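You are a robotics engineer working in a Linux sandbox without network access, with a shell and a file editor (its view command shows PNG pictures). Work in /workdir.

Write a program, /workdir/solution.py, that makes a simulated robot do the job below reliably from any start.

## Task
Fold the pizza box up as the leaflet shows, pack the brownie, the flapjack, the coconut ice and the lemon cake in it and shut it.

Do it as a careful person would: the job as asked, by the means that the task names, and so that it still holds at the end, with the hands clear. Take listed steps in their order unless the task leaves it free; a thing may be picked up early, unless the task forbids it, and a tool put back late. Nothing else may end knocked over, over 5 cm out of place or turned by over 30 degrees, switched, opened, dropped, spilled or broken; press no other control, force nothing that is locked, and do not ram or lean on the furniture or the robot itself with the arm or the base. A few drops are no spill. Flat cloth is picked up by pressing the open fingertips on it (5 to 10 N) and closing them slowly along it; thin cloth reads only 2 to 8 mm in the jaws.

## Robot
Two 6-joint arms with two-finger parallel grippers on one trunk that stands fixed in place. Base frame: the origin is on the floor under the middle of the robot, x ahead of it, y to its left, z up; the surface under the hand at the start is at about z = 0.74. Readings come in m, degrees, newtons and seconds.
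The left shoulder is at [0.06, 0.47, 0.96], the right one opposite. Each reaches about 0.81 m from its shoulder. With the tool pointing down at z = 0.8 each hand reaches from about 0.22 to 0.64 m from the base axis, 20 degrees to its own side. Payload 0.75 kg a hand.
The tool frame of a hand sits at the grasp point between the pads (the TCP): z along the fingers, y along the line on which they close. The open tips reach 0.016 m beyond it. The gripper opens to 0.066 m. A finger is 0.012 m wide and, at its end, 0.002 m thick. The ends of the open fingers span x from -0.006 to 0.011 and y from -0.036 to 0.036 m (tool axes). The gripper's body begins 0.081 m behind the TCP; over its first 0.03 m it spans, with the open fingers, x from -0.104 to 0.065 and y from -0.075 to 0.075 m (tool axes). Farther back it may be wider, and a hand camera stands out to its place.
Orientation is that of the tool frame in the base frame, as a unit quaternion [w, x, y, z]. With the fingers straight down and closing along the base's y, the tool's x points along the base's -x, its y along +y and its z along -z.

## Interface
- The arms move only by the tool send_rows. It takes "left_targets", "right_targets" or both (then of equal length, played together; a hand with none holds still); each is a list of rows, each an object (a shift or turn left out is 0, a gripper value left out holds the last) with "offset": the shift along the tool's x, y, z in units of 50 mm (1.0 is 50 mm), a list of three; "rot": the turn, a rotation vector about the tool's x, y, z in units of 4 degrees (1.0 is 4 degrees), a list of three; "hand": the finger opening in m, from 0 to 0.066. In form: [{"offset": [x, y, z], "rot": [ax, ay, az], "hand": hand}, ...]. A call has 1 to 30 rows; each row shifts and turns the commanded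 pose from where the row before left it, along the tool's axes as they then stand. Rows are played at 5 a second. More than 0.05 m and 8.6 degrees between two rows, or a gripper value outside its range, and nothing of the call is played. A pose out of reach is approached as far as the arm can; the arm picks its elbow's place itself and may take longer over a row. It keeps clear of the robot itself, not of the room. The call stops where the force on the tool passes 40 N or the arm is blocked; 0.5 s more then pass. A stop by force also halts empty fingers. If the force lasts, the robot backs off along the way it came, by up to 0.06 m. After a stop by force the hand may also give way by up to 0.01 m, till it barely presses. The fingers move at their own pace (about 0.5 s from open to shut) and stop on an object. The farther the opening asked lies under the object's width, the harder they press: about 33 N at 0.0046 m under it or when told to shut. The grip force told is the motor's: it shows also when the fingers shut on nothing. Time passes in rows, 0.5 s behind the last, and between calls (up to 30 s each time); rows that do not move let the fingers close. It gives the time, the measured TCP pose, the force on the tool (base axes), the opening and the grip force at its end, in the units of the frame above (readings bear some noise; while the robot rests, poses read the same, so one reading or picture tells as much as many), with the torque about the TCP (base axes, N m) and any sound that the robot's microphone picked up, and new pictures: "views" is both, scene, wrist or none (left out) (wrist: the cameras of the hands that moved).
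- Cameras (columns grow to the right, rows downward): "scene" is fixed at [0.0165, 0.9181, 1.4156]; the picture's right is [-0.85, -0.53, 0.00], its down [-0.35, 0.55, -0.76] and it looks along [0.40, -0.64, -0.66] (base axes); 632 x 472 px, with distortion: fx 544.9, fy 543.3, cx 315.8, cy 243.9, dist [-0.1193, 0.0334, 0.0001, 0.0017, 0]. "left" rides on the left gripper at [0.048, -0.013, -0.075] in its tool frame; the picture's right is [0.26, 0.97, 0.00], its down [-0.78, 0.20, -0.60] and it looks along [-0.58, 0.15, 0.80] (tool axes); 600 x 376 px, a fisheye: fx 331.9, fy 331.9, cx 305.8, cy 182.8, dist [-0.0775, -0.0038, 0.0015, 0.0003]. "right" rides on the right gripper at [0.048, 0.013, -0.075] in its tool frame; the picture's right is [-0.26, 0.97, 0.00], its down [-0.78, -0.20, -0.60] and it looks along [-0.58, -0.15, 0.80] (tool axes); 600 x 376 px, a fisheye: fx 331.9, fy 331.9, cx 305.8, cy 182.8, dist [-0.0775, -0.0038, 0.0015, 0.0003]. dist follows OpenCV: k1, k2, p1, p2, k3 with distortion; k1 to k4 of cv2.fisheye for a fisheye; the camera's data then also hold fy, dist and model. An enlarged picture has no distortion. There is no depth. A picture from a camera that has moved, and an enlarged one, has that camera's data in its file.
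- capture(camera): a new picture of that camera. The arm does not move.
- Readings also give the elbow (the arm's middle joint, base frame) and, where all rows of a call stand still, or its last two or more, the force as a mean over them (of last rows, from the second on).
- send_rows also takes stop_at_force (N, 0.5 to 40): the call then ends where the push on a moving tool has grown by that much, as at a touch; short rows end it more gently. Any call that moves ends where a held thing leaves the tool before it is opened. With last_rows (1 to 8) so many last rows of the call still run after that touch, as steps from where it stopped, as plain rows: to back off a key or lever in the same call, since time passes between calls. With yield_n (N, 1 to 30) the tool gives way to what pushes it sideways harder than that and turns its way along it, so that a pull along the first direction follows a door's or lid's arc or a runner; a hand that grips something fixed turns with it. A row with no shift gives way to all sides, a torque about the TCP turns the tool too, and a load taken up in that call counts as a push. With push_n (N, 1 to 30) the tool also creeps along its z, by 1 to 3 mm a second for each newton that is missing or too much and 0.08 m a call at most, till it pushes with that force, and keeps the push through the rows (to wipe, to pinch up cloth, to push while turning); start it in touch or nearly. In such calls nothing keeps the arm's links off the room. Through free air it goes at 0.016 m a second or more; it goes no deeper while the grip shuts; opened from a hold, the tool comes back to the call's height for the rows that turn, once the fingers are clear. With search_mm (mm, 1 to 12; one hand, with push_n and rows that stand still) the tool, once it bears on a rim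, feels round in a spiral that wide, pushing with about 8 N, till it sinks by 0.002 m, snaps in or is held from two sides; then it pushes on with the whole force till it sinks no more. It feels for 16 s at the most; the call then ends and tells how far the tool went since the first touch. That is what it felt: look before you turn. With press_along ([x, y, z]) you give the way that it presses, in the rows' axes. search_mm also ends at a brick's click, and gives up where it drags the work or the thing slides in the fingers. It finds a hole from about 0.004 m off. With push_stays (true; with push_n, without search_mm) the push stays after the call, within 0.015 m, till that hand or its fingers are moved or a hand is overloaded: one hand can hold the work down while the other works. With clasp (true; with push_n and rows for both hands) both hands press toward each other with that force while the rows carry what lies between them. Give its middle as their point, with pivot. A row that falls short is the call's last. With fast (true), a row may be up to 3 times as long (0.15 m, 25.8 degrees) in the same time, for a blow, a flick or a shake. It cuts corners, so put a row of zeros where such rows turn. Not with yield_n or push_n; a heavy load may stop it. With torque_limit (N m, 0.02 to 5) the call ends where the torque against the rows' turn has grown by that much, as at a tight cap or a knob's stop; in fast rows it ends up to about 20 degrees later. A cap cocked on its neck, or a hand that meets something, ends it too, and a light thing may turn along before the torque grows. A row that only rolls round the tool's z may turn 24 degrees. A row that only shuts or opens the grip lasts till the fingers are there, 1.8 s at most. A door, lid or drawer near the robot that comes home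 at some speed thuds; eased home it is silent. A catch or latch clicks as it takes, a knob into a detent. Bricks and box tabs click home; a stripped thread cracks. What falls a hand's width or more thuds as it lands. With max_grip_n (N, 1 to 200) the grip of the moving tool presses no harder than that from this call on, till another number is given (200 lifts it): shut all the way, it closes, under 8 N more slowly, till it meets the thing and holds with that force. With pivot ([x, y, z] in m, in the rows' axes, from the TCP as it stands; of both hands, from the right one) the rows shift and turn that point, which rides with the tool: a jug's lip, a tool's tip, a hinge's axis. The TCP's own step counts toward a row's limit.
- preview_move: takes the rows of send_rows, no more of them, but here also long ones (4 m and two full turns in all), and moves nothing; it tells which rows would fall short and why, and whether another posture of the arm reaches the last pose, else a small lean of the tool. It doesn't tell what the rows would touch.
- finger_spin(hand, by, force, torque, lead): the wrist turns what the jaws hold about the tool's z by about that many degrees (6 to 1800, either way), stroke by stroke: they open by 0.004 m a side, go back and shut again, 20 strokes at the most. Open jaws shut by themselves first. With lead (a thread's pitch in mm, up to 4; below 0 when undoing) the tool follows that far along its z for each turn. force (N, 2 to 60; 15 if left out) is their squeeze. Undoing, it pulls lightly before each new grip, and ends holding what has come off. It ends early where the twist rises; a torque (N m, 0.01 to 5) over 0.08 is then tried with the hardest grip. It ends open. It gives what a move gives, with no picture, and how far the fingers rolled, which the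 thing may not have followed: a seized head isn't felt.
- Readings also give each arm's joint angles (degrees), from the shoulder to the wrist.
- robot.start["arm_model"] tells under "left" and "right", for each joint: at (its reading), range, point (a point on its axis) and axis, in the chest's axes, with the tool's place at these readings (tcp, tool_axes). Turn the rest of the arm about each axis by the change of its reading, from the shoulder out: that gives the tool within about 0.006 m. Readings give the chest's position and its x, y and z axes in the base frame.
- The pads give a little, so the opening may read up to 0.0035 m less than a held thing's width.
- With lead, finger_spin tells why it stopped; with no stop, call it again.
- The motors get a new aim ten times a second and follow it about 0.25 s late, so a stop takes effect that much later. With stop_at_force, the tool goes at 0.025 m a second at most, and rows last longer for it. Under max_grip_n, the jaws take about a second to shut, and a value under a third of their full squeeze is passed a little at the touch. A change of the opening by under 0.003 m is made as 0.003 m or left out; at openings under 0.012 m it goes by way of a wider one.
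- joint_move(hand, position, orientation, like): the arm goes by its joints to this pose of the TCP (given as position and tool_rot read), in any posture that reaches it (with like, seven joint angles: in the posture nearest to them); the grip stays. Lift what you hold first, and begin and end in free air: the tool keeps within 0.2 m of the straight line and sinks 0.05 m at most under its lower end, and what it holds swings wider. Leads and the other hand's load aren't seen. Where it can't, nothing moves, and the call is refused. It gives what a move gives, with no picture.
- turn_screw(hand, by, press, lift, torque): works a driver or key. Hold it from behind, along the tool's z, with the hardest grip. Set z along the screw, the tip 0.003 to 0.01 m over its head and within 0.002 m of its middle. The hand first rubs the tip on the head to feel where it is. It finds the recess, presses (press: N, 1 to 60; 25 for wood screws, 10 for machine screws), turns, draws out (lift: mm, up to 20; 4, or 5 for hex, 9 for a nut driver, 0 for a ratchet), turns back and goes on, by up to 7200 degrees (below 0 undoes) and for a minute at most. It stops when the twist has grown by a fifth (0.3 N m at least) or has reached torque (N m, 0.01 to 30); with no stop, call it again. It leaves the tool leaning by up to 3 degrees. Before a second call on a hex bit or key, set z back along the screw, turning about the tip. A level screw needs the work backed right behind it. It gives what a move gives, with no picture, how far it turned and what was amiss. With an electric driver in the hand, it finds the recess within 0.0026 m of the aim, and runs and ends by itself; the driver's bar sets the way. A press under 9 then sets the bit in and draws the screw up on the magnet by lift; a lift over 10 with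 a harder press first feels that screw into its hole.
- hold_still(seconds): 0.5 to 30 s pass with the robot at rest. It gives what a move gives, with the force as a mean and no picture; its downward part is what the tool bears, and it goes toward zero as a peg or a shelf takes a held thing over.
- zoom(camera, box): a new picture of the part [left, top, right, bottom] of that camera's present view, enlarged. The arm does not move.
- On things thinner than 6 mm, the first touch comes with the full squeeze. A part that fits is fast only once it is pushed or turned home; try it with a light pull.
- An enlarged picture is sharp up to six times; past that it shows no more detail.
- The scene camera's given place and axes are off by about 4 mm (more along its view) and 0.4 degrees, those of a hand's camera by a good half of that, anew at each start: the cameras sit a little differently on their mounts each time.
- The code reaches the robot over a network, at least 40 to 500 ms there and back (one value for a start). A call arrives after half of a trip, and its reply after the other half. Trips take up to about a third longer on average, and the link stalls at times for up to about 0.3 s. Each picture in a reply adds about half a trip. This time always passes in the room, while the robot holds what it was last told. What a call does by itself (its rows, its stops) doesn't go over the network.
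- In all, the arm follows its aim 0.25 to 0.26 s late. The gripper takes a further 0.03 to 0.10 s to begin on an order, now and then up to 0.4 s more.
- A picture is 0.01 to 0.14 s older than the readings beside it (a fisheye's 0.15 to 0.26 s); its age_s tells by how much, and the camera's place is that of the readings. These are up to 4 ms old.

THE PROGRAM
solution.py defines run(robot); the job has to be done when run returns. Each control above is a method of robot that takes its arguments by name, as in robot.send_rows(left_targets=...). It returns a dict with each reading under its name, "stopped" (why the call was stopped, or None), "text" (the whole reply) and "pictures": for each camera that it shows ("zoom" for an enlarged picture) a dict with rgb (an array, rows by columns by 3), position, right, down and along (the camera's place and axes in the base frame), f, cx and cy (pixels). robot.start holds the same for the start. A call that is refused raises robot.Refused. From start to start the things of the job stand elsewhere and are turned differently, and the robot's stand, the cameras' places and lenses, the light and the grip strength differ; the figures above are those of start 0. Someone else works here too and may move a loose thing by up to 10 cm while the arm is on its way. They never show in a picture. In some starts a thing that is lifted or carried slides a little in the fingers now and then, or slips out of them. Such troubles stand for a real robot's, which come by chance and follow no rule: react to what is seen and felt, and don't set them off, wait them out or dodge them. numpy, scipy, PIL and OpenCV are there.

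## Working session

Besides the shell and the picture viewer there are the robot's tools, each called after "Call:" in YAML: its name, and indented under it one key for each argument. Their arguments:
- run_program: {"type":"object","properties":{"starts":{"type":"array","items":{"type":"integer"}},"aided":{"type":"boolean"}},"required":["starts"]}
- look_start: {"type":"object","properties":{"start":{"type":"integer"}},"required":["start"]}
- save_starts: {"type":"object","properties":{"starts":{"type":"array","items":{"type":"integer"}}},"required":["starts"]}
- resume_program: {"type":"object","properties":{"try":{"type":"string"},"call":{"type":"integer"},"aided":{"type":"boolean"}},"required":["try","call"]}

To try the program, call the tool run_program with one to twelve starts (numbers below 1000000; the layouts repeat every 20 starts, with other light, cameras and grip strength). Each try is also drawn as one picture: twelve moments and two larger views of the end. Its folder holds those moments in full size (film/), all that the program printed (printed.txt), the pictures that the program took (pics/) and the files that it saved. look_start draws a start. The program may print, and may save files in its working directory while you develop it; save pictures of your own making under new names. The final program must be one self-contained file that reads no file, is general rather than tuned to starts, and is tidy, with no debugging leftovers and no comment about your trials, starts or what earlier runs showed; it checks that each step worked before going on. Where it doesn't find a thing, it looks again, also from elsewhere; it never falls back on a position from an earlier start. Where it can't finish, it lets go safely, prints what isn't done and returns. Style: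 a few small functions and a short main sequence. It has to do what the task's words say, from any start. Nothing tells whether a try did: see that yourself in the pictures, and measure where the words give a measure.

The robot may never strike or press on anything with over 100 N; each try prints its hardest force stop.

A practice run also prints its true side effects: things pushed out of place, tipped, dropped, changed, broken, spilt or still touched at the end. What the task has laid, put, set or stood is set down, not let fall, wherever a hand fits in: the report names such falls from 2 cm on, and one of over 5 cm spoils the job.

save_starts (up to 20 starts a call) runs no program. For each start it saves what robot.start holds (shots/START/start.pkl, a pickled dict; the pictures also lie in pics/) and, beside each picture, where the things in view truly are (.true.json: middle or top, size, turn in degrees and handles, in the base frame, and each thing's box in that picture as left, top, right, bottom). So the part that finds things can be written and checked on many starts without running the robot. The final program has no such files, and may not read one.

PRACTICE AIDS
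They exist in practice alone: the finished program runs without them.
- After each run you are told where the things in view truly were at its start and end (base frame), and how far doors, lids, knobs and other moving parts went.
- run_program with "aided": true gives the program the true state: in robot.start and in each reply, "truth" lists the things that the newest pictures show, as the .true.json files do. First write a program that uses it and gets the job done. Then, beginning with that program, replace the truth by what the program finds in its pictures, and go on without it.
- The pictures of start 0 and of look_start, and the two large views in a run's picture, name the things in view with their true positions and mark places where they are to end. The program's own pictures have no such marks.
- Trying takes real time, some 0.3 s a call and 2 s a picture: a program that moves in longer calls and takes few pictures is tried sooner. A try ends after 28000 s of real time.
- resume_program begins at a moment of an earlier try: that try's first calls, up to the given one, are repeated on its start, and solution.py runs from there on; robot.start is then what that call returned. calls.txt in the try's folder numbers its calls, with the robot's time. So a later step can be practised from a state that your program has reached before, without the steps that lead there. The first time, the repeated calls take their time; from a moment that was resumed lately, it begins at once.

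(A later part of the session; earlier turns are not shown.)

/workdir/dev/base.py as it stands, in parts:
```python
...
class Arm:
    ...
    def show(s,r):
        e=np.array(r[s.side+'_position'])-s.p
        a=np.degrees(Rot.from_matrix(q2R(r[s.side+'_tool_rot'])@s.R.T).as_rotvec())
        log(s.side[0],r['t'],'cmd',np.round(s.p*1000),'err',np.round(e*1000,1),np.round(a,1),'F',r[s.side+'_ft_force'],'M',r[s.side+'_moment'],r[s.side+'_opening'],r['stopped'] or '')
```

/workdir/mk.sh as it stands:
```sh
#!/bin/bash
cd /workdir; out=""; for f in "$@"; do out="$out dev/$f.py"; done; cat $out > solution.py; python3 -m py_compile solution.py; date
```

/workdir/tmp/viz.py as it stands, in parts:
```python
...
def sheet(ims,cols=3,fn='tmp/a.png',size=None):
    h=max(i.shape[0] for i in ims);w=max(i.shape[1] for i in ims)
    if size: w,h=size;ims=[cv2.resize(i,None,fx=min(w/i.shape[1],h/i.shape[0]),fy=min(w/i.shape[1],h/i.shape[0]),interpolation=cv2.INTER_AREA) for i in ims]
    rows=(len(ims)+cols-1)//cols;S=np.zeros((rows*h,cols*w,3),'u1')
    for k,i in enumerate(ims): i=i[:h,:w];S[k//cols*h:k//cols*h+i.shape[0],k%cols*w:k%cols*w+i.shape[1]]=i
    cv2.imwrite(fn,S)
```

View /workdir/tmp/a.png

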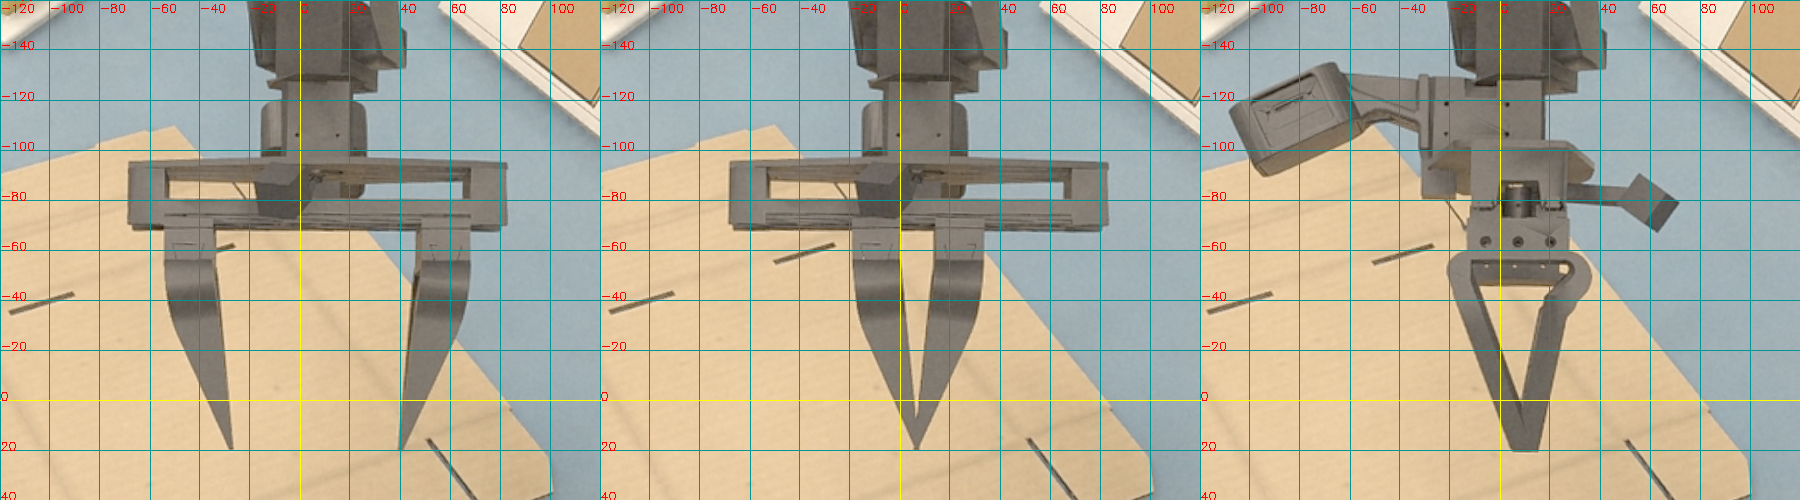

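```bash
cd /workdir
cat > dev/core.py <<'EOF'
import numpy as np
import cv2
from scipy.ndimage import map_coordinates
from scipy.spatial.transform import Rotation

X, Y, Z = np.eye(3)
MM = 0.001
TABLE = 0.740
DOWN = np.diag([-1.0, 1.0, -1.0])
TIP = np.array([0.0025, 0.0, 0.016])
OPEN = 0.066


def rot(axis, degrees):
    return Rotation.from_rotvec(np.asarray(axis, float) * np.radians(degrees)).as_matrix()


def rotvec(R):
    return Rotation.from_matrix(R).as_rotvec(degrees=True)


def unit(v):
    return np.asarray(v, float) / np.linalg.norm(v)


# ---------------------------------------------------------------- arm kinematics
UPPER, FORE, WRIST = np.hypot(0.06, 0.3), 0.3, 0.1997
FLANGE = np.array([[0, 0, 1], [0, 1, 0], [-1, 0, 0.0]])
LIMITS = np.array([[-175, 175], [-104, 70], [2, 178], [-175, 175], [-105, 126], [-175, 175.0]])


def shoulder(s):
    return np.array([0.06, 0.47 * s, 0.96])


def fk(s, q):
    R = rot(-s * Z, q[0]) @ rot(Y, q[1])
    p = shoulder(s) + R @ [0.06, 0, 0.3]
    R = R @ rot(Y, q[2] - 90)
    p = p + R[:, 0] * FORE
    R = R @ rot(-s * X, q[3]) @ rot(Y, q[4]) @ rot(-s * X, q[5])
    return p + R[:, 0] * WRIST, R @ FLANGE


def ik(s, p, R, near):
    w = p - WRIST * R[:, 2] - shoulder(s)
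    d = min(np.linalg.norm(w), UPPER + FORE - 1e-6)
    rise = np.degrees(np.arctan2(w[2], np.hypot(w[0], w[1])))
    a = np.degrees(np.arccos((UPPER ** 2 + d ** 2 - FORE ** 2) / (2 * UPPER * d)))
    b = np.degrees(np.arccos((FORE ** 2 + d ** 2 - UPPER ** 2) / (2 * FORE * d)))
    q0, q1 = -s * np.degrees(np.arctan2(w[1], w[0])), 90 - rise - a - np.degrees(np.arctan(0.2))
    M = (rot(-s * Z, q0) @ rot(Y, b - rise)).T @ R @ FLANGE.T
    q4 = np.degrees(np.arccos(np.clip(M[0, 0], -1, 1)))
    q3, q5 = -s * np.degrees(np.arctan2(M[1, 0], -M[2, 0])), -s * np.degrees(np.arctan2(M[0, 1], M[0, 2]))
    both = np.array([[q0, q1, b - rise - q1 + 90, q3 + f * 180, q4 * (1 - 2 * f), q5 + f * 180] for f in (0, 1)])
    both[:, 3:] = near[3:] + (both[:, 3:] - near[3:] + 180) % 360 - 180
    return both[np.argmin(abs(both - near).sum(1))]


DEADBAND = np.array([0.22, 0.6, 0.45, 0.2, 0.15, 0.35])


class Hand:
    def __init__(self, robot, name):
        self.robot, self.name, self.s = robot, name, 1 if name == 'left' else -1
        self.offsets, self.mount = np.zeros(6), np.zeros(6)
        self.q = np.delete(robot.start[name + '_joint angles'], 2)
        self.read(robot.start)
        self.aim, self.lead, self.trim = self.q.copy(), np.zeros(6), np.zeros(6)
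        self.sent = fk(self.s, self.q)
        self.opening = OPEN

    def read(self, reply):
        self.reply = reply
        R = Rotation.from_quat(reply[self.name + '_tool_rot'], scalar_first=True).as_matrix()
        self.q = ik(self.s, np.array(reply[self.name + '_position']), R, np.delete(reply[self.name + '_joint angles'], 2))
        self.force, self.gap = np.array(reply[self.name + '_ft_force']), reply[self.name + '_opening']

    def pose(self):
        """True place of the point between the fingertips, and the tool's axes."""
        p, R = fk(self.s, self.q + self.offsets)
        return p + R @ TIP, R

    def goal(self):
        p, R = fk(self.s, self.aim + self.offsets)
        return p + R @ TIP, R

    def row(self, p, R, opening):
        q = ik(self.s, p - R @ TIP, R, self.aim + self.offsets) - self.offsets
        self.lead = np.clip(self.lead + 2 * (q - self.aim), -DEADBAND, DEADBAND)
        self.aim = q
        (p0, R0), (p1, R1) = self.sent, fk(self.s, q + self.lead + self.trim)
        self.sent = p1, R1
        row = {'offset': list(R0.T @ (p1 - p0) / 0.05), 'rot': list(rotvec(R0.T @ R1) / 4)}
        if opening is not None:
            row['hand'] = self.opening = float(np.clip(opening, 0, OPEN))
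        return row

    def rows(self, path, step=0.04, turn=7.0):
        rows = []
        for p, R, opening in path:
            (p0, R0), g0 = self.goal(), self.opening
            R = R0 if R is None else R
            r = rotvec(R @ R0.T)
            n = int(np.ceil(max(np.linalg.norm(p - p0) / step, np.linalg.norm(r) / turn, 0.1) - 1e-3))
            for t in np.arange(1, n + 1) / n:
                rows.append(self.row(p0 + t * (p - p0), rot(r, t) @ R0, opening))
        return rows

    def play(self, path, step=0.04, turn=7.0, **options):
        rows = self.rows(path, step, turn)
        for i in range(0, len(rows), 30):
            last = i + 30 >= len(rows)
            reply = self.robot.send_rows(**{self.name + '_targets': rows[i:i + 30]},
                                         **{k: v for k, v in options.items() if last or k != 'views'})
            self.read(reply)
            trace(self)
            if reply['stopped']:
                self.resync()
                break
        return reply

    def resync(self):
        self.aim, self.lead, self.trim = self.q.copy(), np.zeros(6), np.zeros(6)
        self.sent = fk(self.s, self.q)

    def go(self, p, R=None, opening=None, **options):
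        return self.play([(np.asarray(p, float), R, opening)], **options)

    def settle(self, tolerance=1.2 * MM, tries=3):
        for _ in range(tries):
            if np.linalg.norm(self.pose()[0] - self.goal()[0]) < tolerance:
                return
            self.trim += 0.8 * (self.aim - self.q)
            self.go(*self.goal())
EOF
cat > dev/dbg.py <<'EOF'


import pickle
np.set_printoptions(suppress=True, linewidth=200, precision=1)
LOG = open('log.txt', 'w')
SHORT = {'left side': 'L', 'right side': 'R', 'left front ear': 'lf', 'right front ear': 'rf', 'left back ear': 'lb', 'right back ear': 'rb',
         'front wall': 'F', 'wall top': 'T', 'inner wall': 'I', 'back wall': 'B', 'lid': 'lid', 'left lid wing': 'lw', 'right lid wing': 'rw', 'lid flap': 'fl'}
def log(*a): print(*a, file=LOG, flush=True)
def truth(reply):
    return {t['name'].replace('pizza box ', ''): t for t in reply.get('truth', [])}
def angles(reply):
    T = truth(reply)
    s = ' '.join(f'{v}={T[k]["now"]:.0f}' for k, v in SHORT.items() if k in T and abs(T[k]['now']) > 0.5)
    if 'pizza box' in T:
        b = T['pizza box']; s += f' box {b["centre"][0]*1000:.0f},{b["centre"][1]*1000:.0f},{b["centre"][2]*1000-741:.0f} y{b["yaw"]:.0f}' + (f' tilt{b["tilt"]}' if b['tilt'] else '')
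    return s
def trace(h):
    (p, R), (g, G) = h.pose(), h.goal(); r = h.reply
    log(f'{h.name[0]} {r["t"]:.1f} aim', np.round((g - TABLE * Z) * 1000).astype(int), 'e', (p - g) * 1000, 'F', np.round(h.force).astype(int), f'g{h.gap*1000:.1f}/{r[h.name+"_gripper_force"]:.0f}', angles(r), (r['stopped'] or '')[:110],
        *[l for l in r['text'].split('\n') if any(w in l for w in ('sound', 'heard', 'short', 'reach', 'click', 'thud'))])
def true_box(reply):
    T = truth(reply); c = np.array(T['pizza box']['centre']); c[2] = TABLE
    return c, rot(Z, T['pizza box']['yaw'])
EOF
cat > dev/e1.py <<'EOF'
def run(robot):
    L=Hand(robot,'left');L.offsets=np.array([1,.3,-.2,-2.8,-.2,-.4])
    c,B=true_box(robot.start);B=rot(Z,2.5)
    W=lambda u,v,z:c+B@np.array([u,v,z])*MM
    R0=B@rot(Z,-90)@DOWN
    def pose(lean,inner,gap):   # lean>0: hand leans toward +u; inner = finger at +u
        R=rot(B[:,1],lean)@R0
        return inner-R[:,1]*gap/2,R
    L.go(*pose(-2.6,W(-76,0,60),OPEN));L.go(*pose(-2.6,W(-76,0,15),OPEN));L.settle()
    r=L.go(*L.goal(),views='both')
    L.go(*pose(-2.6,W(-76,0,3),OPEN));L.go(*pose(-2.6,W(-76,0,-2),OPEN))
    L.go(*L.goal(),opening=0.0,max_grip_n=5);L.go(*L.goal(),views='both')
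    for lean in (0,5,10,15,20,25,30,35,40,45):
        L.go(*pose(lean,W(-76,0,-2),L.gap),turn=3)
    L.go(*L.goal(),views='both')
    L.go(*L.goal(),opening=OPEN,max_grip_n=200);L.go(*L.goal(),views='both')
EOF
./mk.sh core dbg e1
```

```text
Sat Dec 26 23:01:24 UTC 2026
```

Call:
run_program:
  starts: [18]
  aided: true

```text
start 18: the program ran to its end; ended at 27 s after 20 calls; force stops 1, the hardest at 47 N; side effects: pz box is still touched; picture: runs/007_start18/film.png
truly, at the start (base frame, m): pizza box middle [0.392, 0.191, 0.741], turned 3.0 degrees; brownie middle [0.499, -0.299, 0.759], turned -117.0 degrees; pizza box inside top [0.392, 0.192, 0.743], turned 3.0 degrees; flapjack middle [0.537, -0.222, 0.759], turned -115.0 degrees; coconut ice middle [0.409, -0.255, 0.759], turned -113.0 degrees; lemon cake middle [0.448, -0.178, 0.759], turned -116.0 degrees; pizza box left front ear middle [0.285, 0.068, 0.741], turned to -0.0 degrees (shut 90.0, open 0.0); square cake slab middle [0.473, -0.238, 0.744], turned -116.0 degrees; pizza box front wall middle [0.397, 0.074, 0.741], turned to -0.0 degrees (shut 90.0, open 0.0); pizza box wall top middle [0.398, 0.045, 0.741], turned to -0.0 degrees (shut 90.0, open 0.0); pizza box left side middle [0.28, 0.186, 0.741], turned to 0.0 degrees (shut 90.0, open 0.0); pizza box inner wall middle [0.399, 0.016, 0.741], turned to 0.0 degrees (shut 90.0, open 0.0); pizza box right front ear middle [0.509, 0.078, 0.741], turned to -0.0 degrees (shut 90.0, open 0.0); pizza box left back ear middle [0.275, 0.302, 0.741], turned to 0.0 degrees (shut 90.0, open 0.0); pizza box right side middle [0.504, 0.196, 0.741], turned to 0.0 degrees (shut 90.0, open 0.0); pizza box back wall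 middle [0.386, 0.308, 0.741], turned to -0.0 degrees (shut 90.0, open 0.0)
truly, at the end (base frame, m): pizza box middle [0.387, 0.185, 0.743], turned 2.0 degrees; brownie middle [0.499, -0.299, 0.759], turned -117.0 degrees; pizza box inside top [0.387, 0.187, 0.744], turned 2.0 degrees; flapjack middle [0.537, -0.222, 0.759], turned -115.0 degrees; coconut ice middle [0.409, -0.255, 0.759], turned -113.0 degrees; lemon cake middle [0.448, -0.178, 0.759], turned -116.0 degrees; pizza box left side middle [0.275, 0.181, 0.743], turned to 0.3 degrees (shut 90.0, open 0.0); pizza box left front ear middle [0.279, 0.064, 0.745], turned to 0.4 degrees (shut 90.0, open 0.0); pizza box front wall middle [0.391, 0.068, 0.745], turned to 0.2 degrees (shut 90.0, open 0.0); pizza box left back ear middle [0.271, 0.298, 0.742], turned to 0.8 degrees (shut 90.0, open 0.0); pizza box back wall middle [0.383, 0.302, 0.741], turned to 0.8 degrees (shut 90.0, open 0.0); pizza box wall top middle [0.392, 0.039, 0.745], turned to -0.0 degrees (shut 90.0, open 0.0); pizza box inner wall middle [0.393, 0.011, 0.746], turned to -0.0 degrees (shut 90.0, open 0.0); pizza box right side middle [0.499, 0.189, 0.743], turned to 0.2 degrees (shut 90.0, open 0.0); pizza box right front ear middle [0.503, 0.072, 0.745], turned to 0.2 degrees (shut 90.0, open 0.0); pizza box right back ear middle [0.495, 0.306, 0.742], turned to 0.8 degrees (shut 90.0, open 0.0)
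truly, parts that move: pizza box left front ear turns from 90 (shut) to 0 (open) degrees: -0 at the start, -0 to 0.4 on the way, 0.4 at the end; pizza box front wall turns from 90 (shut) to 0 (open) degrees: -0 at the start, -0 to 0.2 on the way, 0.2 at the end; pizza box wall top turns from 90 (shut) to 0 (open) degrees: -0 at the start, -0 to -0 on the way, -0 at the end; pizza box left side turns from 90 (shut) to 0 (open) degrees: 0 at the start, 0 to 0.3 on the way, 0.3 at the end; pizza box inner wall turns from 90 (shut) to 0 (open) degrees: 0 at the start, 0 to 0 on the way, -0 at the end; pizza box right front ear turns from 90 (shut) to 0 (open) degrees: -0 at the start, -0 to 0.2 on the way, 0.2 at the end; pizza box left back ear turns from 90 (shut) to 0 (open) degrees: 0 at the start, 0 to 0.8 on the way, 0.8 at the end; pizza box right side turns from 90 (shut) to 0 (open) degrees: 0 at the start, 0 to 0.2 on the way, 0.2 at the end
```

```bash
cd /workdir; cat > show.py <<'EOF'
#!/usr/bin/env python3
"""show.py RUNGLOB [pattern] [from] [count]: contact sheet of a run's pictures -> tmp/a.png"""
import sys;sys.path.insert(0,'/workdir/tmp')
from viz import *
import re,os
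d=sorted(glob.glob('/workdir/runs/'+sys.argv[1]+'*'))[-1] if sys.argv[1]!='last' else max(glob.glob('/workdir/runs/*'),key=lambda x:(os.path.basename(x)[:3],os.path.getmtime(x)))
pat=sys.argv[2] if len(sys.argv)>2 else '.';a=int(sys.argv[3]) if len(sys.argv)>3 else 0;n=int(sys.argv[4]) if len(sys.argv)>4 else 9
fs=[f for f in sorted(glob.glob(d+'/pics/*.png'))+sorted(glob.glob(d+'/*.png')) if re.search(pat,os.path.basename(f)) and not os.path.basename(f).startswith(('000','film'))]
print(d,len(fs));fs=fs[a:][:n];ims=[]
for f in fs:
    im=cv2.imread(f);cv2.putText(im,os.path.basename(f)[:-4],(5,22),0,.7,(0,255,0),2);ims.append(im)
k=len(ims);sheet(ims,3 if k<=9 and k!=4 else 4,size=(500,374) if k<=9 and k!=4 else (400,300))
EOF
chmod +x show.py; cat runs/007*/log.txt; ./show.py last
```

```text
l 3.3 aim [283 186  59] e [ 0.4 -0.9 -0.6] F [ 0 -1  1] g66.1/0  box 392,191,0 y3 
l 4.2 aim [283 186  14] e [ 0.3 -0.6 -0.2] F [ 0 -1  1] g66.1/0  box 392,191,0 y3 
l 5.0 aim [283 186  14] e [ 0.3 -0.4 -0.9] F [ 2 -1  1] g66.1/0  box 392,191,0 y3 
l 5.9 aim [283 186   2] e [-0.  -0.3  0.1] F [0 1 5] g66.1/0  box 392,191,0 y3 
l 6.8 aim [283 186  -3] e [ 0.1 -0.2  5. ] F [-1  5 17] g66.1/0  box 392,191,0 y3 
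l 12.4 aim [283 186  -3] e [-0.5 -0.3  4.9] F [-4  4 20] g64.8/4  box 391,191,0 y2 
l 13.2 aim [283 186  -3] e [-0.5 -0.3  4.9] F [-4  3 21] g64.8/4  box 391,191,0 y2 
l 14.7 aim [284 186  -2] e [ 4.6 -0.9  5.3] F [-2  7 15] g52.5/2  box 391,190,0 y2 
l 15.8 aim [290 187   0] e [ 4.7 -1.5  4.4] F [-1  5 11] g37.8/0  box 390,189,0 y2 
l 16.8 aim [297 187   1] e [ 2.8 -2.6  3.9] F [-2  4 10] g21.7/0  box 388,188,0 y2 
l 17.8 aim [306 187   1] e [ 0.5 -3.4  2.4] F [-2  3  4] g0.0/0  box 384,186,0 y2 
l 18.8 aim [316 188  -2] e [-6.2 -5.5  5.1] F [-6  5 11] g0.0/0  box 387,185,0 y2 
l 19.8 aim [316 188  -2] e [-5.8 -5.6  5. ] F [-6  4 10] g0.0/0  box 387,185,0 y2 
l 20.8 aim [316 188  -2] e [-5.7 -5.5  4.8] F [-5  3  9] g0.0/0  box 387,185,0 y2 
l 21.8 aim [316 188  -2] e [-5.6 -5.7  5.1] F [-5  4 10] g0.0/0  box 387,185,0 y2 
l 22.8 aim [316 188  -2] e [-5.6 -5.4  4.9] F [-6  3 10] g0.0/0  box 387,185,0 y2 
l 23.9 aim [316 188  -2] e [-5.2 -5.6  5.3] F [-6  3 10] g0.0/0  box 387,185,0 y2 
l 24.6 aim [316 188  -2] e [-5.2 -5.6  5.3] F [-6  2  9] g0.0/0  box 387,185,0 y2 
l 25.9 aim [316 188  -2] e [ -8.9 -10.1  23.7] F [ 0 -1  2] g46.5/0 lb=1 rb=1 B=1 box 387,185,2 y2 tilt1 stopped in row 1 (left hand): the force on the tool passed its limit at 47 N (the readings are from after the 
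l 26.6 aim [307 178  22] e [-0.1  0.1  0.2] F [-1  0  1] g46.5/0 lb=1 rb=1 B=1 box 387,185,2 y2 tilt1 
/workdir/runs/007_start18 8
```

View /workdir/tmp/a.png

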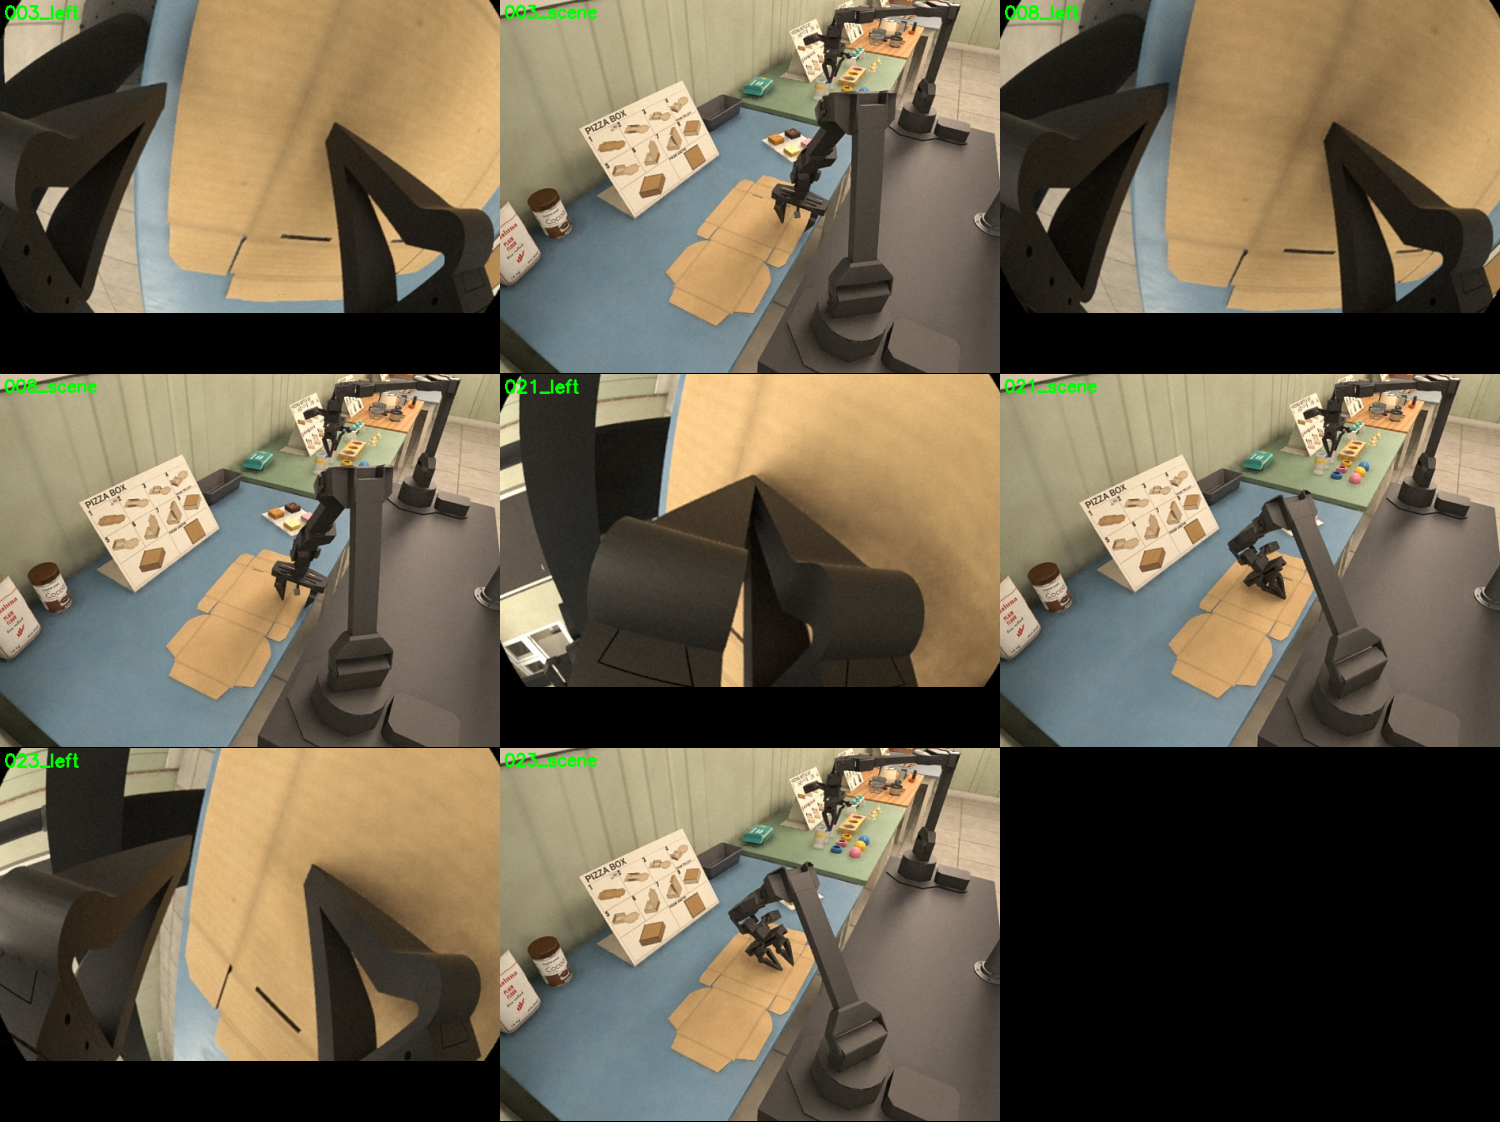

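```bash
cd /workdir; cat > dev/e1.py <<'EOF'
def run(robot):
    L=Hand(robot,'left');L.offsets=np.array([1,.3,-.2,-2.8,-.2,-.4])
    B=rot(Z,2.5);R0=B@rot(Z,-90)@DOWN
    def pose(lean,inner,gap):   # lean>0: hand leans toward +u; inner = finger at +u
        R=rot(B[:,1],lean)@R0
        return inner-R[:,1]*gap/2,R
    L.reply=robot.start
    for grip,z,l0 in ((8,1,-2.0),(14,0,-2.0),(5,2,-1.5)):
        log('---',grip,z,l0)
        c,_=true_box(L.reply);W=lambda u,v,z:c+B@np.array([u,v,z])*MM
        L.go(*pose(l0,W(-76,0,15),OPEN),opening=OPEN,max_grip_n=200);L.settle()
        L.go(*pose(l0,W(-76,0,z),OPEN))
        L.go(*L.goal(),opening=0.05,max_grip_n=grip);L.go(*L.goal(),views='wrist')
        c,_=true_box(L.reply)
        p,R=L.goal();inner=p+R[:,1]*L.gap/2
        for lean in (0,3,6,10,15,20,25,30):
            L.go(*pose(lean,inner,L.gap),turn=3)
            if L.gap<0.052: break
        L.go(*L.goal(),views='both')
        L.go(L.goal()[0]+0.03*Z,opening=OPEN,max_grip_n=200)
        if truth(L.reply)['left side']['now']>3: break
EOF
./mk.sh core dbg e1
```

```text
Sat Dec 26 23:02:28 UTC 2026
```

Call:
run_program:
  starts: [18]
  aided: true

```text
start 18: the program ran to its end; ended at 37 s after 30 calls; force stops 0; side effects: none; picture: runs/008_start18/film.png
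truly, at the start (base frame, m): pizza box middle [0.392, 0.191, 0.741], turned 3.0 degrees; brownie middle [0.499, -0.299, 0.759], turned -117.0 degrees; pizza box inside top [0.392, 0.192, 0.743], turned 3.0 degrees; flapjack middle [0.537, -0.222, 0.759], turned -115.0 degrees; coconut ice middle [0.409, -0.255, 0.759], turned -113.0 degrees; lemon cake middle [0.448, -0.178, 0.759], turned -116.0 degrees; pizza box left front ear middle [0.285, 0.068, 0.741], turned to -0.0 degrees (shut 90.0, open 0.0); square cake slab middle [0.473, -0.238, 0.744], turned -116.0 degrees; pizza box front wall middle [0.397, 0.074, 0.741], turned to -0.0 degrees (shut 90.0, open 0.0); pizza box wall top middle [0.398, 0.045, 0.741], turned to -0.0 degrees (shut 90.0, open 0.0); pizza box left side middle [0.28, 0.186, 0.741], turned to 0.0 degrees (shut 90.0, open 0.0); pizza box inner wall middle [0.399, 0.016, 0.741], turned to 0.0 degrees (shut 90.0, open 0.0); pizza box right front ear middle [0.509, 0.078, 0.741], turned to -0.0 degrees (shut 90.0, open 0.0); pizza box left back ear middle [0.275, 0.302, 0.741], turned to 0.0 degrees (shut 90.0, open 0.0); pizza box right side middle [0.504, 0.196, 0.741], turned to 0.0 degrees (shut 90.0, open 0.0); pizza box back wall middle [0.386, 0.308, 0.741], turned to -0.0 degrees (shut 90.0, open 0.0)
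truly, at the end (base frame, m): pizza box middle [0.405, 0.189, 0.741], turned 4.0 degrees; brownie middle [0.499, -0.299, 0.759], turned -117.0 degrees; pizza box inside top [0.405, 0.191, 0.743], turned 4.0 degrees; flapjack middle [0.537, -0.222, 0.759], turned -115.0 degrees; coconut ice middle [0.409, -0.255, 0.759], turned -113.0 degrees; lemon cake middle [0.448, -0.178, 0.759], turned -116.0 degrees; pizza box left side middle [0.293, 0.182, 0.742], turned to 1.3 degrees (shut 90.0, open 0.0); pizza box left front ear middle [0.3, 0.065, 0.742], turned to 0.3 degrees (shut 90.0, open 0.0); pizza box left back ear middle [0.286, 0.299, 0.742], turned to 0.3 degrees (shut 90.0, open 0.0); pizza box front wall middle [0.412, 0.072, 0.742], turned to 0.0 degrees (shut 90.0, open 0.0); pizza box back wall middle [0.397, 0.306, 0.742], turned to 0.0 degrees (shut 90.0, open 0.0); pizza box wall top middle [0.414, 0.044, 0.742], turned to -0.0 degrees (shut 90.0, open 0.0); pizza box inner wall middle [0.416, 0.015, 0.742], turned to -0.0 degrees (shut 90.0, open 0.0); pizza box right side middle [0.517, 0.197, 0.742], turned to 0.0 degrees (shut 90.0, open 0.0); pizza box left lid wing middle [0.288, 0.415, 0.742], turned to 0.0 degrees (shut 90.0, open 0.0); pizza box right front ear middle [0.524, 0.079, 0.742], turned to 0.1 degrees (shut 90.0, open 0.0)
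truly, parts that move: pizza box left front ear turns from 90 (shut) to 0 (open) degrees: -0 at the start, -0 to 0.3 on the way, 0.3 at the end; pizza box front wall turns from 90 (shut) to 0 (open) degrees: -0 at the start, -0 to 0.2 on the way, 0 at the end; pizza box wall top turns from 90 (shut) to 0 (open) degrees: -0 at the start, -0 to -0 on the way, -0 at the end; pizza box left side turns from 90 (shut) to 0 (open) degrees: 0 at the start, 0 to 12.4 on the way, 1.3 at the end; pizza box inner wall turns from 90 (shut) to 0 (open) degrees: 0 at the start, 0 to 0 on the way, -0 at the end; pizza box right front ear turns from 90 (shut) to 0 (open) degrees: -0 at the start, -0 to 0.1 on the way, 0.1 at the end; pizza box left back ear turns from 90 (shut) to 0 (open) degrees: 0 at the start, 0 to 0.3 on the way, 0.3 at the end; pizza box right side turns from 90 (shut) to 0 (open) degrees: 0 at the start, 0 to 0 on the way, 0 at the end
```

```bash
cd /workdir; cat runs/008*/log.txt; ./show.py last
```

```text
--- 8 1 -2.0
l 3.2 aim [283 186  14] e [ 0.2 -2.1  0. ] F [ 1 -1  0] g66.1/0  box 392,191,0 y3 
l 4.0 aim [283 186  14] e [-0.7  0.9 -2.5] F [ 0 -1  0] g66.1/0  box 392,191,0 y3 
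l 4.8 aim [283 186  14] e [-1.3  2.2 -2.6] F [ 1 -1  0] g66.1/0  box 392,191,0 y3 
l 5.5 aim [283 186  14] e [-1.   4.  -2.2] F [-1  1 -1] g66.1/0  box 392,191,0 y3 
l 6.3 aim [283 186   0] e [0.5 2.7 3.1] F [0 1 2] g66.1/0  box 392,191,0 y3 
l 7.9 aim [283 186   0] e [0.2 1.6 2.6] F [0 0 1] g51.4/0  box 394,191,1 y3 
l 8.7 aim [283 186   0] e [0.2 1.6 2.6] F [1 0 1] g51.4/0  box 394,191,1 y3 
l 9.5 aim [283 186   1] e [ 0.4 -2.5  4.2] F [-1  2  0] g51.4/0  box 394,191,1 y3 
l 10.3 aim [283 186   1] e [ 0.5 -2.6  4.3] F [-1  1  0] g51.4/0  box 394,191,1 y3 
l 11.7 aim [283 186  31] e [ 0.4 -1.3  4.8] F [ 0  0 -2] g65.5/0  box 394,191,1 y3 
--- 14 0 -2.0
l 12.4 aim [285 186  14] e [ 2.4 -2.4  6.6] F [0 0 1] g65.5/0  box 394,191,1 y3 
l 13.2 aim [285 186  14] e [0.6 0.2 0.9] F [0 0 0] g65.5/0  box 394,191,1 y3 
l 14.1 aim [285 186  -1] e [-0.2  0.3  3.1] F [0 2 9] g65.5/0  box 395,191,0 y3 
l 16.0 aim [285 186  -1] e [ 0.1 -0.2  3.1] F [-1  1  9] g53.2/9 L=1 box 395,191,0 y3 
l 16.8 aim [285 186  -1] e [ 0.2 -0.2  3.1] F [ 0  2 13] g53.2/9 L=1 box 395,191,0 y3 
l 17.7 aim [285 186   0] e [-0.2 -0.2  3.3] F [-3  4 10] g52.2/6 L=3 box 395,191,0 y3 
l 18.5 aim [286 186   1] e [-0.5 -0.6  3.1] F [-4  4 10] g52.2/6 L=6 box 395,191,0 y3 
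l 19.3 aim [286 186   3] e [-0.2 -0.6  3.2] F [-4  5 10] g52.2/6 L=9 box 395,191,0 y3 
l 20.2 aim [286 186   4] e [-0.3 -0.6  3. ] F [-3  4  8] g52.2/6 L=12 box 396,191,0 y3 
l 21.2 aim [286 186   7] e [ 0.6 -0.7  2.8] F [-3  4  8] g49.3/0  box 395,190,0 y3 
l 22.0 aim [286 186   7] e [ 0.7 -0.7  2.9] F [-2  4  9] g49.3/0  box 395,190,0 y3 
l 23.4 aim [286 186  37] e [-0.9 -0.4 -0.7] F [-1  0 -1] g66.1/0  box 399,190,0 y3 
--- 5 2 -1.5
l 24.6 aim [290 185  14] e [-0.7 -0.8 -0.4] F [ 3 -2 -1] g66.1/0  box 399,190,0 y3 
l 25.4 aim [290 185   1] e [-0.3  0.5  1. ] F [1 1 3] g66.1/0  box 399,190,0 y3 
l 31.0 aim [290 185   1] e [0.1 0.8 1. ] F [1 0 5] g59.2/3  box 397,190,0 y3 
l 31.8 aim [290 185   1] e [0.1 0.8 1. ] F [0 1 6] g59.2/4  box 397,190,0 y3 
l 33.1 aim [290 185   2] e [-0.5  0.2  1.1] F [-2  2  4] g53.6/3 L=2 box 399,190,0 y3 
l 34.4 aim [293 185   3] e [-0.8 -0.9  1.1] F [-4  3  6] g50.0/0 L=1 box 401,189,0 y3 
l 35.2 aim [293 185   3] e [-0.7 -0.9  1.1] F [-4  3  5] g50.0/0 L=1 box 401,189,0 y3 
l 36.5 aim [293 185  33] e [ 1.2 -0.8 -0.5] F [-1  0 -2] g65.8/0 L=1 box 405,189,0 y4 
/workdir/runs/008_start18 9
```

```bash
cd /workdir; python3 - <<'EOF'
s=open('dev/core.py').read()
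a=s.index('    def settle(')
s=s[:a]+'''    def settle(self, tolerance=1.5 * MM, tries=2):
        for _ in range(tries):
            if np.linalg.norm(self.pose()[0] - self.goal()[0]) < tolerance:
                return
            self.trim += 0.5 * (self.aim - self.q)
            self.go(*self.goal())
'''
open('dev/core.py','w').write(s)
EOF
cat > dev/e1.py <<'EOF'
def run(robot):
    L=Hand(robot,'left');L.offsets=np.array([1,.3,-.2,-2.8,-.2,-.4])
    B=rot(Z,2.5);R0=B@rot(Z,-90)@DOWN
    def pose(lean,inner,gap):   # lean>0: hand leans toward +u; inner = finger at +u
        R=rot(B[:,1],lean)@R0
        return inner-R[:,1]*gap/2,R
    L.reply=robot.start
    for grip,z,l0 in ((9,-4,-1.5),(12,-7,-1.5),(7,-3,-1.5)):
        log('---',grip,z,l0)
        c,_=true_box(L.reply);W=lambda u,v,z:c+B@np.array([u,v,z])*MM
        L.go(*pose(-3,W(-76,0,40),OPEN),opening=OPEN,max_grip_n=200)
        L.go(*pose(-3,W(-76,0,3),OPEN))
        L.go(*pose(-3,W(-71,0,3),OPEN))
        L.go(*pose(l0,W(-71,0,z),OPEN))
        L.go(*L.goal(),opening=0.04,max_grip_n=grip);L.go(*L.goal(),views='wrist')
        p,R=L.goal();inner=p+R[:,1]*L.gap/2
        for lean in (0,5,10,15,20,25,30,35,40,45):
            L.go(*pose(lean,inner,L.gap),turn=3)
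            if L.gap<0.045: break
        L.go(*L.goal(),views='both')
        L.go(L.goal()[0]+0.03*Z,opening=OPEN,max_grip_n=200)
        if truth(L.reply)['left side']['now']>3: break
    robot.hold_still(seconds=10);L.go(*L.goal())
EOF
./mk.sh core dbg e1
```

```text
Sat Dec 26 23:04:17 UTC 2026
```

Call:
run_program:
  starts: [18]
  aided: true

```text
start 18: the program ran to its end; ended at 49 s after 27 calls; force stops 0; side effects: none; picture: runs/009_start18/film.png
truly, at the start (base frame, m): pizza box middle [0.392, 0.191, 0.741], turned 3.0 degrees; brownie middle [0.499, -0.299, 0.759], turned -117.0 degrees; pizza box inside top [0.392, 0.192, 0.743], turned 3.0 degrees; flapjack middle [0.537, -0.222, 0.759], turned -115.0 degrees; coconut ice middle [0.409, -0.255, 0.759], turned -113.0 degrees; lemon cake middle [0.448, -0.178, 0.759], turned -116.0 degrees; pizza box left front ear middle [0.285, 0.068, 0.741], turned to -0.0 degrees (shut 90.0, open 0.0); square cake slab middle [0.473, -0.238, 0.744], turned -116.0 degrees; pizza box front wall middle [0.397, 0.074, 0.741], turned to -0.0 degrees (shut 90.0, open 0.0); pizza box wall top middle [0.398, 0.045, 0.741], turned to -0.0 degrees (shut 90.0, open 0.0); pizza box left side middle [0.28, 0.186, 0.741], turned to 0.0 degrees (shut 90.0, open 0.0); pizza box inner wall middle [0.399, 0.016, 0.741], turned to 0.0 degrees (shut 90.0, open 0.0); pizza box right front ear middle [0.509, 0.078, 0.741], turned to -0.0 degrees (shut 90.0, open 0.0); pizza box left back ear middle [0.275, 0.302, 0.741], turned to 0.0 degrees (shut 90.0, open 0.0); pizza box right side middle [0.504, 0.196, 0.741], turned to 0.0 degrees (shut 90.0, open 0.0); pizza box back wall middle [0.386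, 0.308, 0.741], turned to -0.0 degrees (shut 90.0, open 0.0)
truly, at the end (base frame, m): pizza box middle [0.402, 0.182, 0.741], turned 3.0 degrees; brownie middle [0.499, -0.299, 0.759], turned -117.0 degrees; pizza box inside top [0.402, 0.184, 0.743], turned 3.0 degrees; flapjack middle [0.537, -0.222, 0.759], turned -115.0 degrees; coconut ice middle [0.409, -0.255, 0.759], turned -113.0 degrees; lemon cake middle [0.448, -0.178, 0.759], turned -116.0 degrees; pizza box left side middle [0.29, 0.176, 0.743], turned to 4.4 degrees (shut 90.0, open 0.0); pizza box left front ear middle [0.297, 0.058, 0.743], turned to 0.0 degrees (shut 90.0, open 0.0); pizza box left back ear middle [0.283, 0.292, 0.744], turned to 0.1 degrees (shut 90.0, open 0.0); pizza box front wall middle [0.409, 0.065, 0.742], turned to 0.3 degrees (shut 90.0, open 0.0); pizza box back wall middle [0.395, 0.299, 0.742], turned to 0.0 degrees (shut 90.0, open 0.0); pizza box wall top middle [0.41, 0.036, 0.742], turned to -0.0 degrees (shut 90.0, open 0.0); pizza box inner wall middle [0.412, 0.008, 0.742], turned to -0.0 degrees (shut 90.0, open 0.0); pizza box right side middle [0.514, 0.189, 0.742], turned to 0.0 degrees (shut 90.0, open 0.0); pizza box left lid wing middle [0.287, 0.408, 0.742], turned to 0.0 degrees (shut 90.0, open 0.0); pizza box right front ear middle [0.521, 0.071, 0.742], turned to 0.0 degrees (shut 90.0, open 0.0)
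truly, parts that move: pizza box left front ear turns from 90 (shut) to 0 (open) degrees: -0 at the start, -0 to -0 on the way, 0 at the end; pizza box front wall turns from 90 (shut) to 0 (open) degrees: -0 at the start, -0 to 0.3 on the way, 0.3 at the end; pizza box wall top turns from 90 (shut) to 0 (open) degrees: -0 at the start, -0 to -0 on the way, -0 at the end; pizza box left side turns from 90 (shut) to 0 (open) degrees: 0 at the start, 0 to 20.4 on the way, 4.4 at the end; pizza box inner wall turns from 90 (shut) to 0 (open) degrees: 0 at the start, 0 to 0 on the way, -0 at the end; pizza box right front ear turns from 90 (shut) to 0 (open) degrees: -0 at the start, -0 to -0 on the way, 0 at the end; pizza box left back ear turns from 90 (shut) to 0 (open) degrees: 0 at the start, 0 to 0.2 on the way, 0.1 at the end; pizza box right side turns from 90 (shut) to 0 (open) degrees: 0 at the start, 0 to 0 on the way, 0 at the end
```

```bash
cd /workdir; cat runs/009*/log.txt; ./show.py last
```

```text
--- 9 -4 -1.5
l 3.2 aim [283 186  38] e [ 0.4 -1.7 -0.2] F [ 0 -1  0] g66.1/0  box 392,191,0 y3 
l 4.0 aim [283 186   1] e [-0.1 -0.9  0.8] F [ 0 -1  1] g66.1/0  box 392,191,0 y3 
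l 4.8 aim [288 186   1] e [-4.8 -1.4  0.4] F [-6  4  6] g66.1/0  box 392,191,0 y3 
l 5.6 aim [288 186  -5] e [-1.  -3.7  6.8] F [-8  7 19] g65.1/0  box 394,189,0 y3 
l 11.2 aim [288 186  -5] e [ 1.9 -4.9  7. ] F [-5  6 16] g61.6/7  box 395,188,0 y3 
l 12.0 aim [288 186  -5] e [ 1.9 -4.9  7. ] F [-6  6 17] g61.6/7  box 396,188,0 y3 
l 12.8 aim [288 186  -4] e [ 2.2 -4.9  7.2] F [-6  6 17] g61.6/7 L=2 box 396,188,0 y3 
l 14.3 aim [288 186  -1] e [ 2.3 -4.8  7. ] F [-4  5 15] g61.2/7 L=8 box 396,188,0 y3 
l 15.8 aim [289 186   1] e [ 2.6 -4.6  7.1] F [-5  6 16] g60.9/7 L=14 box 396,188,0 y3 
l 17.3 aim [289 187   4] e [ 6.4 -4.7  4.9] F [1 1 8] g43.0/1  box 392,187,0 y3 
l 18.1 aim [289 187   4] e [ 6.5 -4.6  4.5] F [1 1 6] g39.9/0  box 391,187,0 y3 
l 19.4 aim [289 187  34] e [ 0.7 -3.9  2.3] F [ 0 -1 -1] g66.1/0  box 396,187,0 y3 
--- 12 -7 -1.5
l 20.6 aim [287 182  38] e [-0.8 -1.3  1.3] F [ 2 -2 -1] g66.1/0  box 396,187,0 y3 
l 21.4 aim [287 182   1] e [-0.7  0.2  3.2] F [1 0 1] g66.1/0  box 396,187,0 y3 
l 22.2 aim [292 182   1] e [-1.4 -1.4  0.9] F [-1  2  0] g66.1/0  box 396,187,0 y3 
l 23.0 aim [292 182  -8] e [ 1.2 -3.7  9.8] F [-8  9 23] g65.1/0  box 398,185,0 y3 
l 28.6 aim [292 182  -8] e [ 2.7 -4.7  9.9] F [-6  8 23] g63.7/9  box 399,184,0 y3 
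l 29.4 aim [292 182  -8] e [ 2.7 -4.9  9.8] F [-7  7 21] g63.7/10  box 399,184,0 y3 
l 30.2 aim [292 182  -7] e [ 2.7 -5.   9.8] F [-6  5 19] g63.7/13 L=2 box 399,184,0 y3 
l 31.2 aim [292 182  -4] e [ 2.9 -4.9  9.9] F [-6  7 21] g63.3/12 L=8 box 399,184,0 y3 
l 32.2 aim [293 182  -2] e [ 3.1 -4.6  9.8] F [-5  6 20] g63.0/11 L=15 box 399,184,0 y3 
l 33.7 aim [294 183   1] e [ 1.9 -4.9  9.7] F [-4  5 18] g59.8/10 L=20 box 399,184,0 y3 
l 35.3 aim [296 183   3] e [ 6.  -5.   6.7] F [ 0  2 11] g39.5/0 L=4 box 396,183,0 y3 
l 36.1 aim [296 183   3] e [ 5.9 -5.   6.7] F [0 1 8] g39.9/0 L=4 box 396,183,0 y3 
l 37.5 aim [296 183  33] e [ 1.4 -3.9  1. ] F [ 1 -1 -2] g65.8/0 L=4 box 402,182,0 y3 
l 48.8 aim [296 183  33] e [ 2.5 -4.   2.3] F [ 1 -1 -1] g65.8/0 L=4 box 402,182,0 y3 
/workdir/runs/009_start18 6
```

```bash
cd /workdir
python3 - <<'EOF'
s=open('dev/dbg.py').read()
s=s.replace("def trace(h):\n","REC=[]\ndef trace(h):\n    REC.append((h.s,ik(h.s,*h.sent,h.q),h.q.copy(),h.aim.copy(),h.force.copy(),np.array(h.reply[h.name+'_moment'])));pickle.dump(REC,open('rec.pkl','wb'))\n")
open('dev/dbg.py','w').write(s)
EOF
cat > dev/e1.py <<'EOF'
def run(robot):
    L=Hand(robot,'left');L.offsets=np.array([1,.3,-.2,-2.8,-.2,-.4])
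    B=rot(Z,2.5);R0=B@rot(Z,-90)@DOWN
    def pose(lean,inner,gap):   # lean>0: hand leans toward +u; inner = finger at +u
        R=rot(B[:,1],lean)@R0
        return inner-R[:,1]*gap/2,R
    L.reply=robot.start
    c,_=true_box(L.reply);W=lambda u,v,z:c+B@np.array([u,v,z])*MM
    L.go(W(100,-250,60),R0,opening=0);L.go(W(100,-250,5));L.go(W(100,-250,-8))
    for d in ((4,0,-8),(-4,0,-8),(0,4,-8),(0,-4,-8),(0,0,-12),(0,0,-4)):
        L.go(W(100+d[0],-250+d[1],d[2]))
    for ax,a in ((X,2),(X,-2),(Y,2),(Y,-2),(Z,5),(Z,-5)): L.go(W(100,-250,-8),rot(ax,a)@R0)
    L.go(W(100,-250,60),R0)
    for grip,z,l0 in ((12,-7,-2.5),(16,-9,-2.5)):
        log('---',grip,z,l0)
        c,_=true_box(L.reply);W=lambda u,v,z:c+B@np.array([u,v,z])*MM
        L.go(*pose(-3,W(-76,0,40),OPEN),opening=OPEN,max_grip_n=200)
        L.go(*pose(-3,W(-76,0,4),OPEN))
        L.go(*pose(-3,W(-70,0,4),OPEN))
        L.go(*pose(l0,W(-71,0,z),OPEN))
        L.go(*L.goal(),opening=0.04,max_grip_n=grip)
        p,R=L.goal();inner=p+R[:,1]*L.gap/2
        L.play([pose(lean,inner,L.gap)+(None,) for lean in (3,9,16,23,30,37)])
        L.go(*L.goal(),views='both')
        L.go(L.goal()[0]+0.03*Z,opening=OPEN,max_grip_n=200)
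        if truth(L.reply)['left side']['now']>3: break
    robot.hold_still(seconds=10);L.go(*L.goal())
EOF
./mk.sh core dbg e1
```

```text
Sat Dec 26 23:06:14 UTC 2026
```

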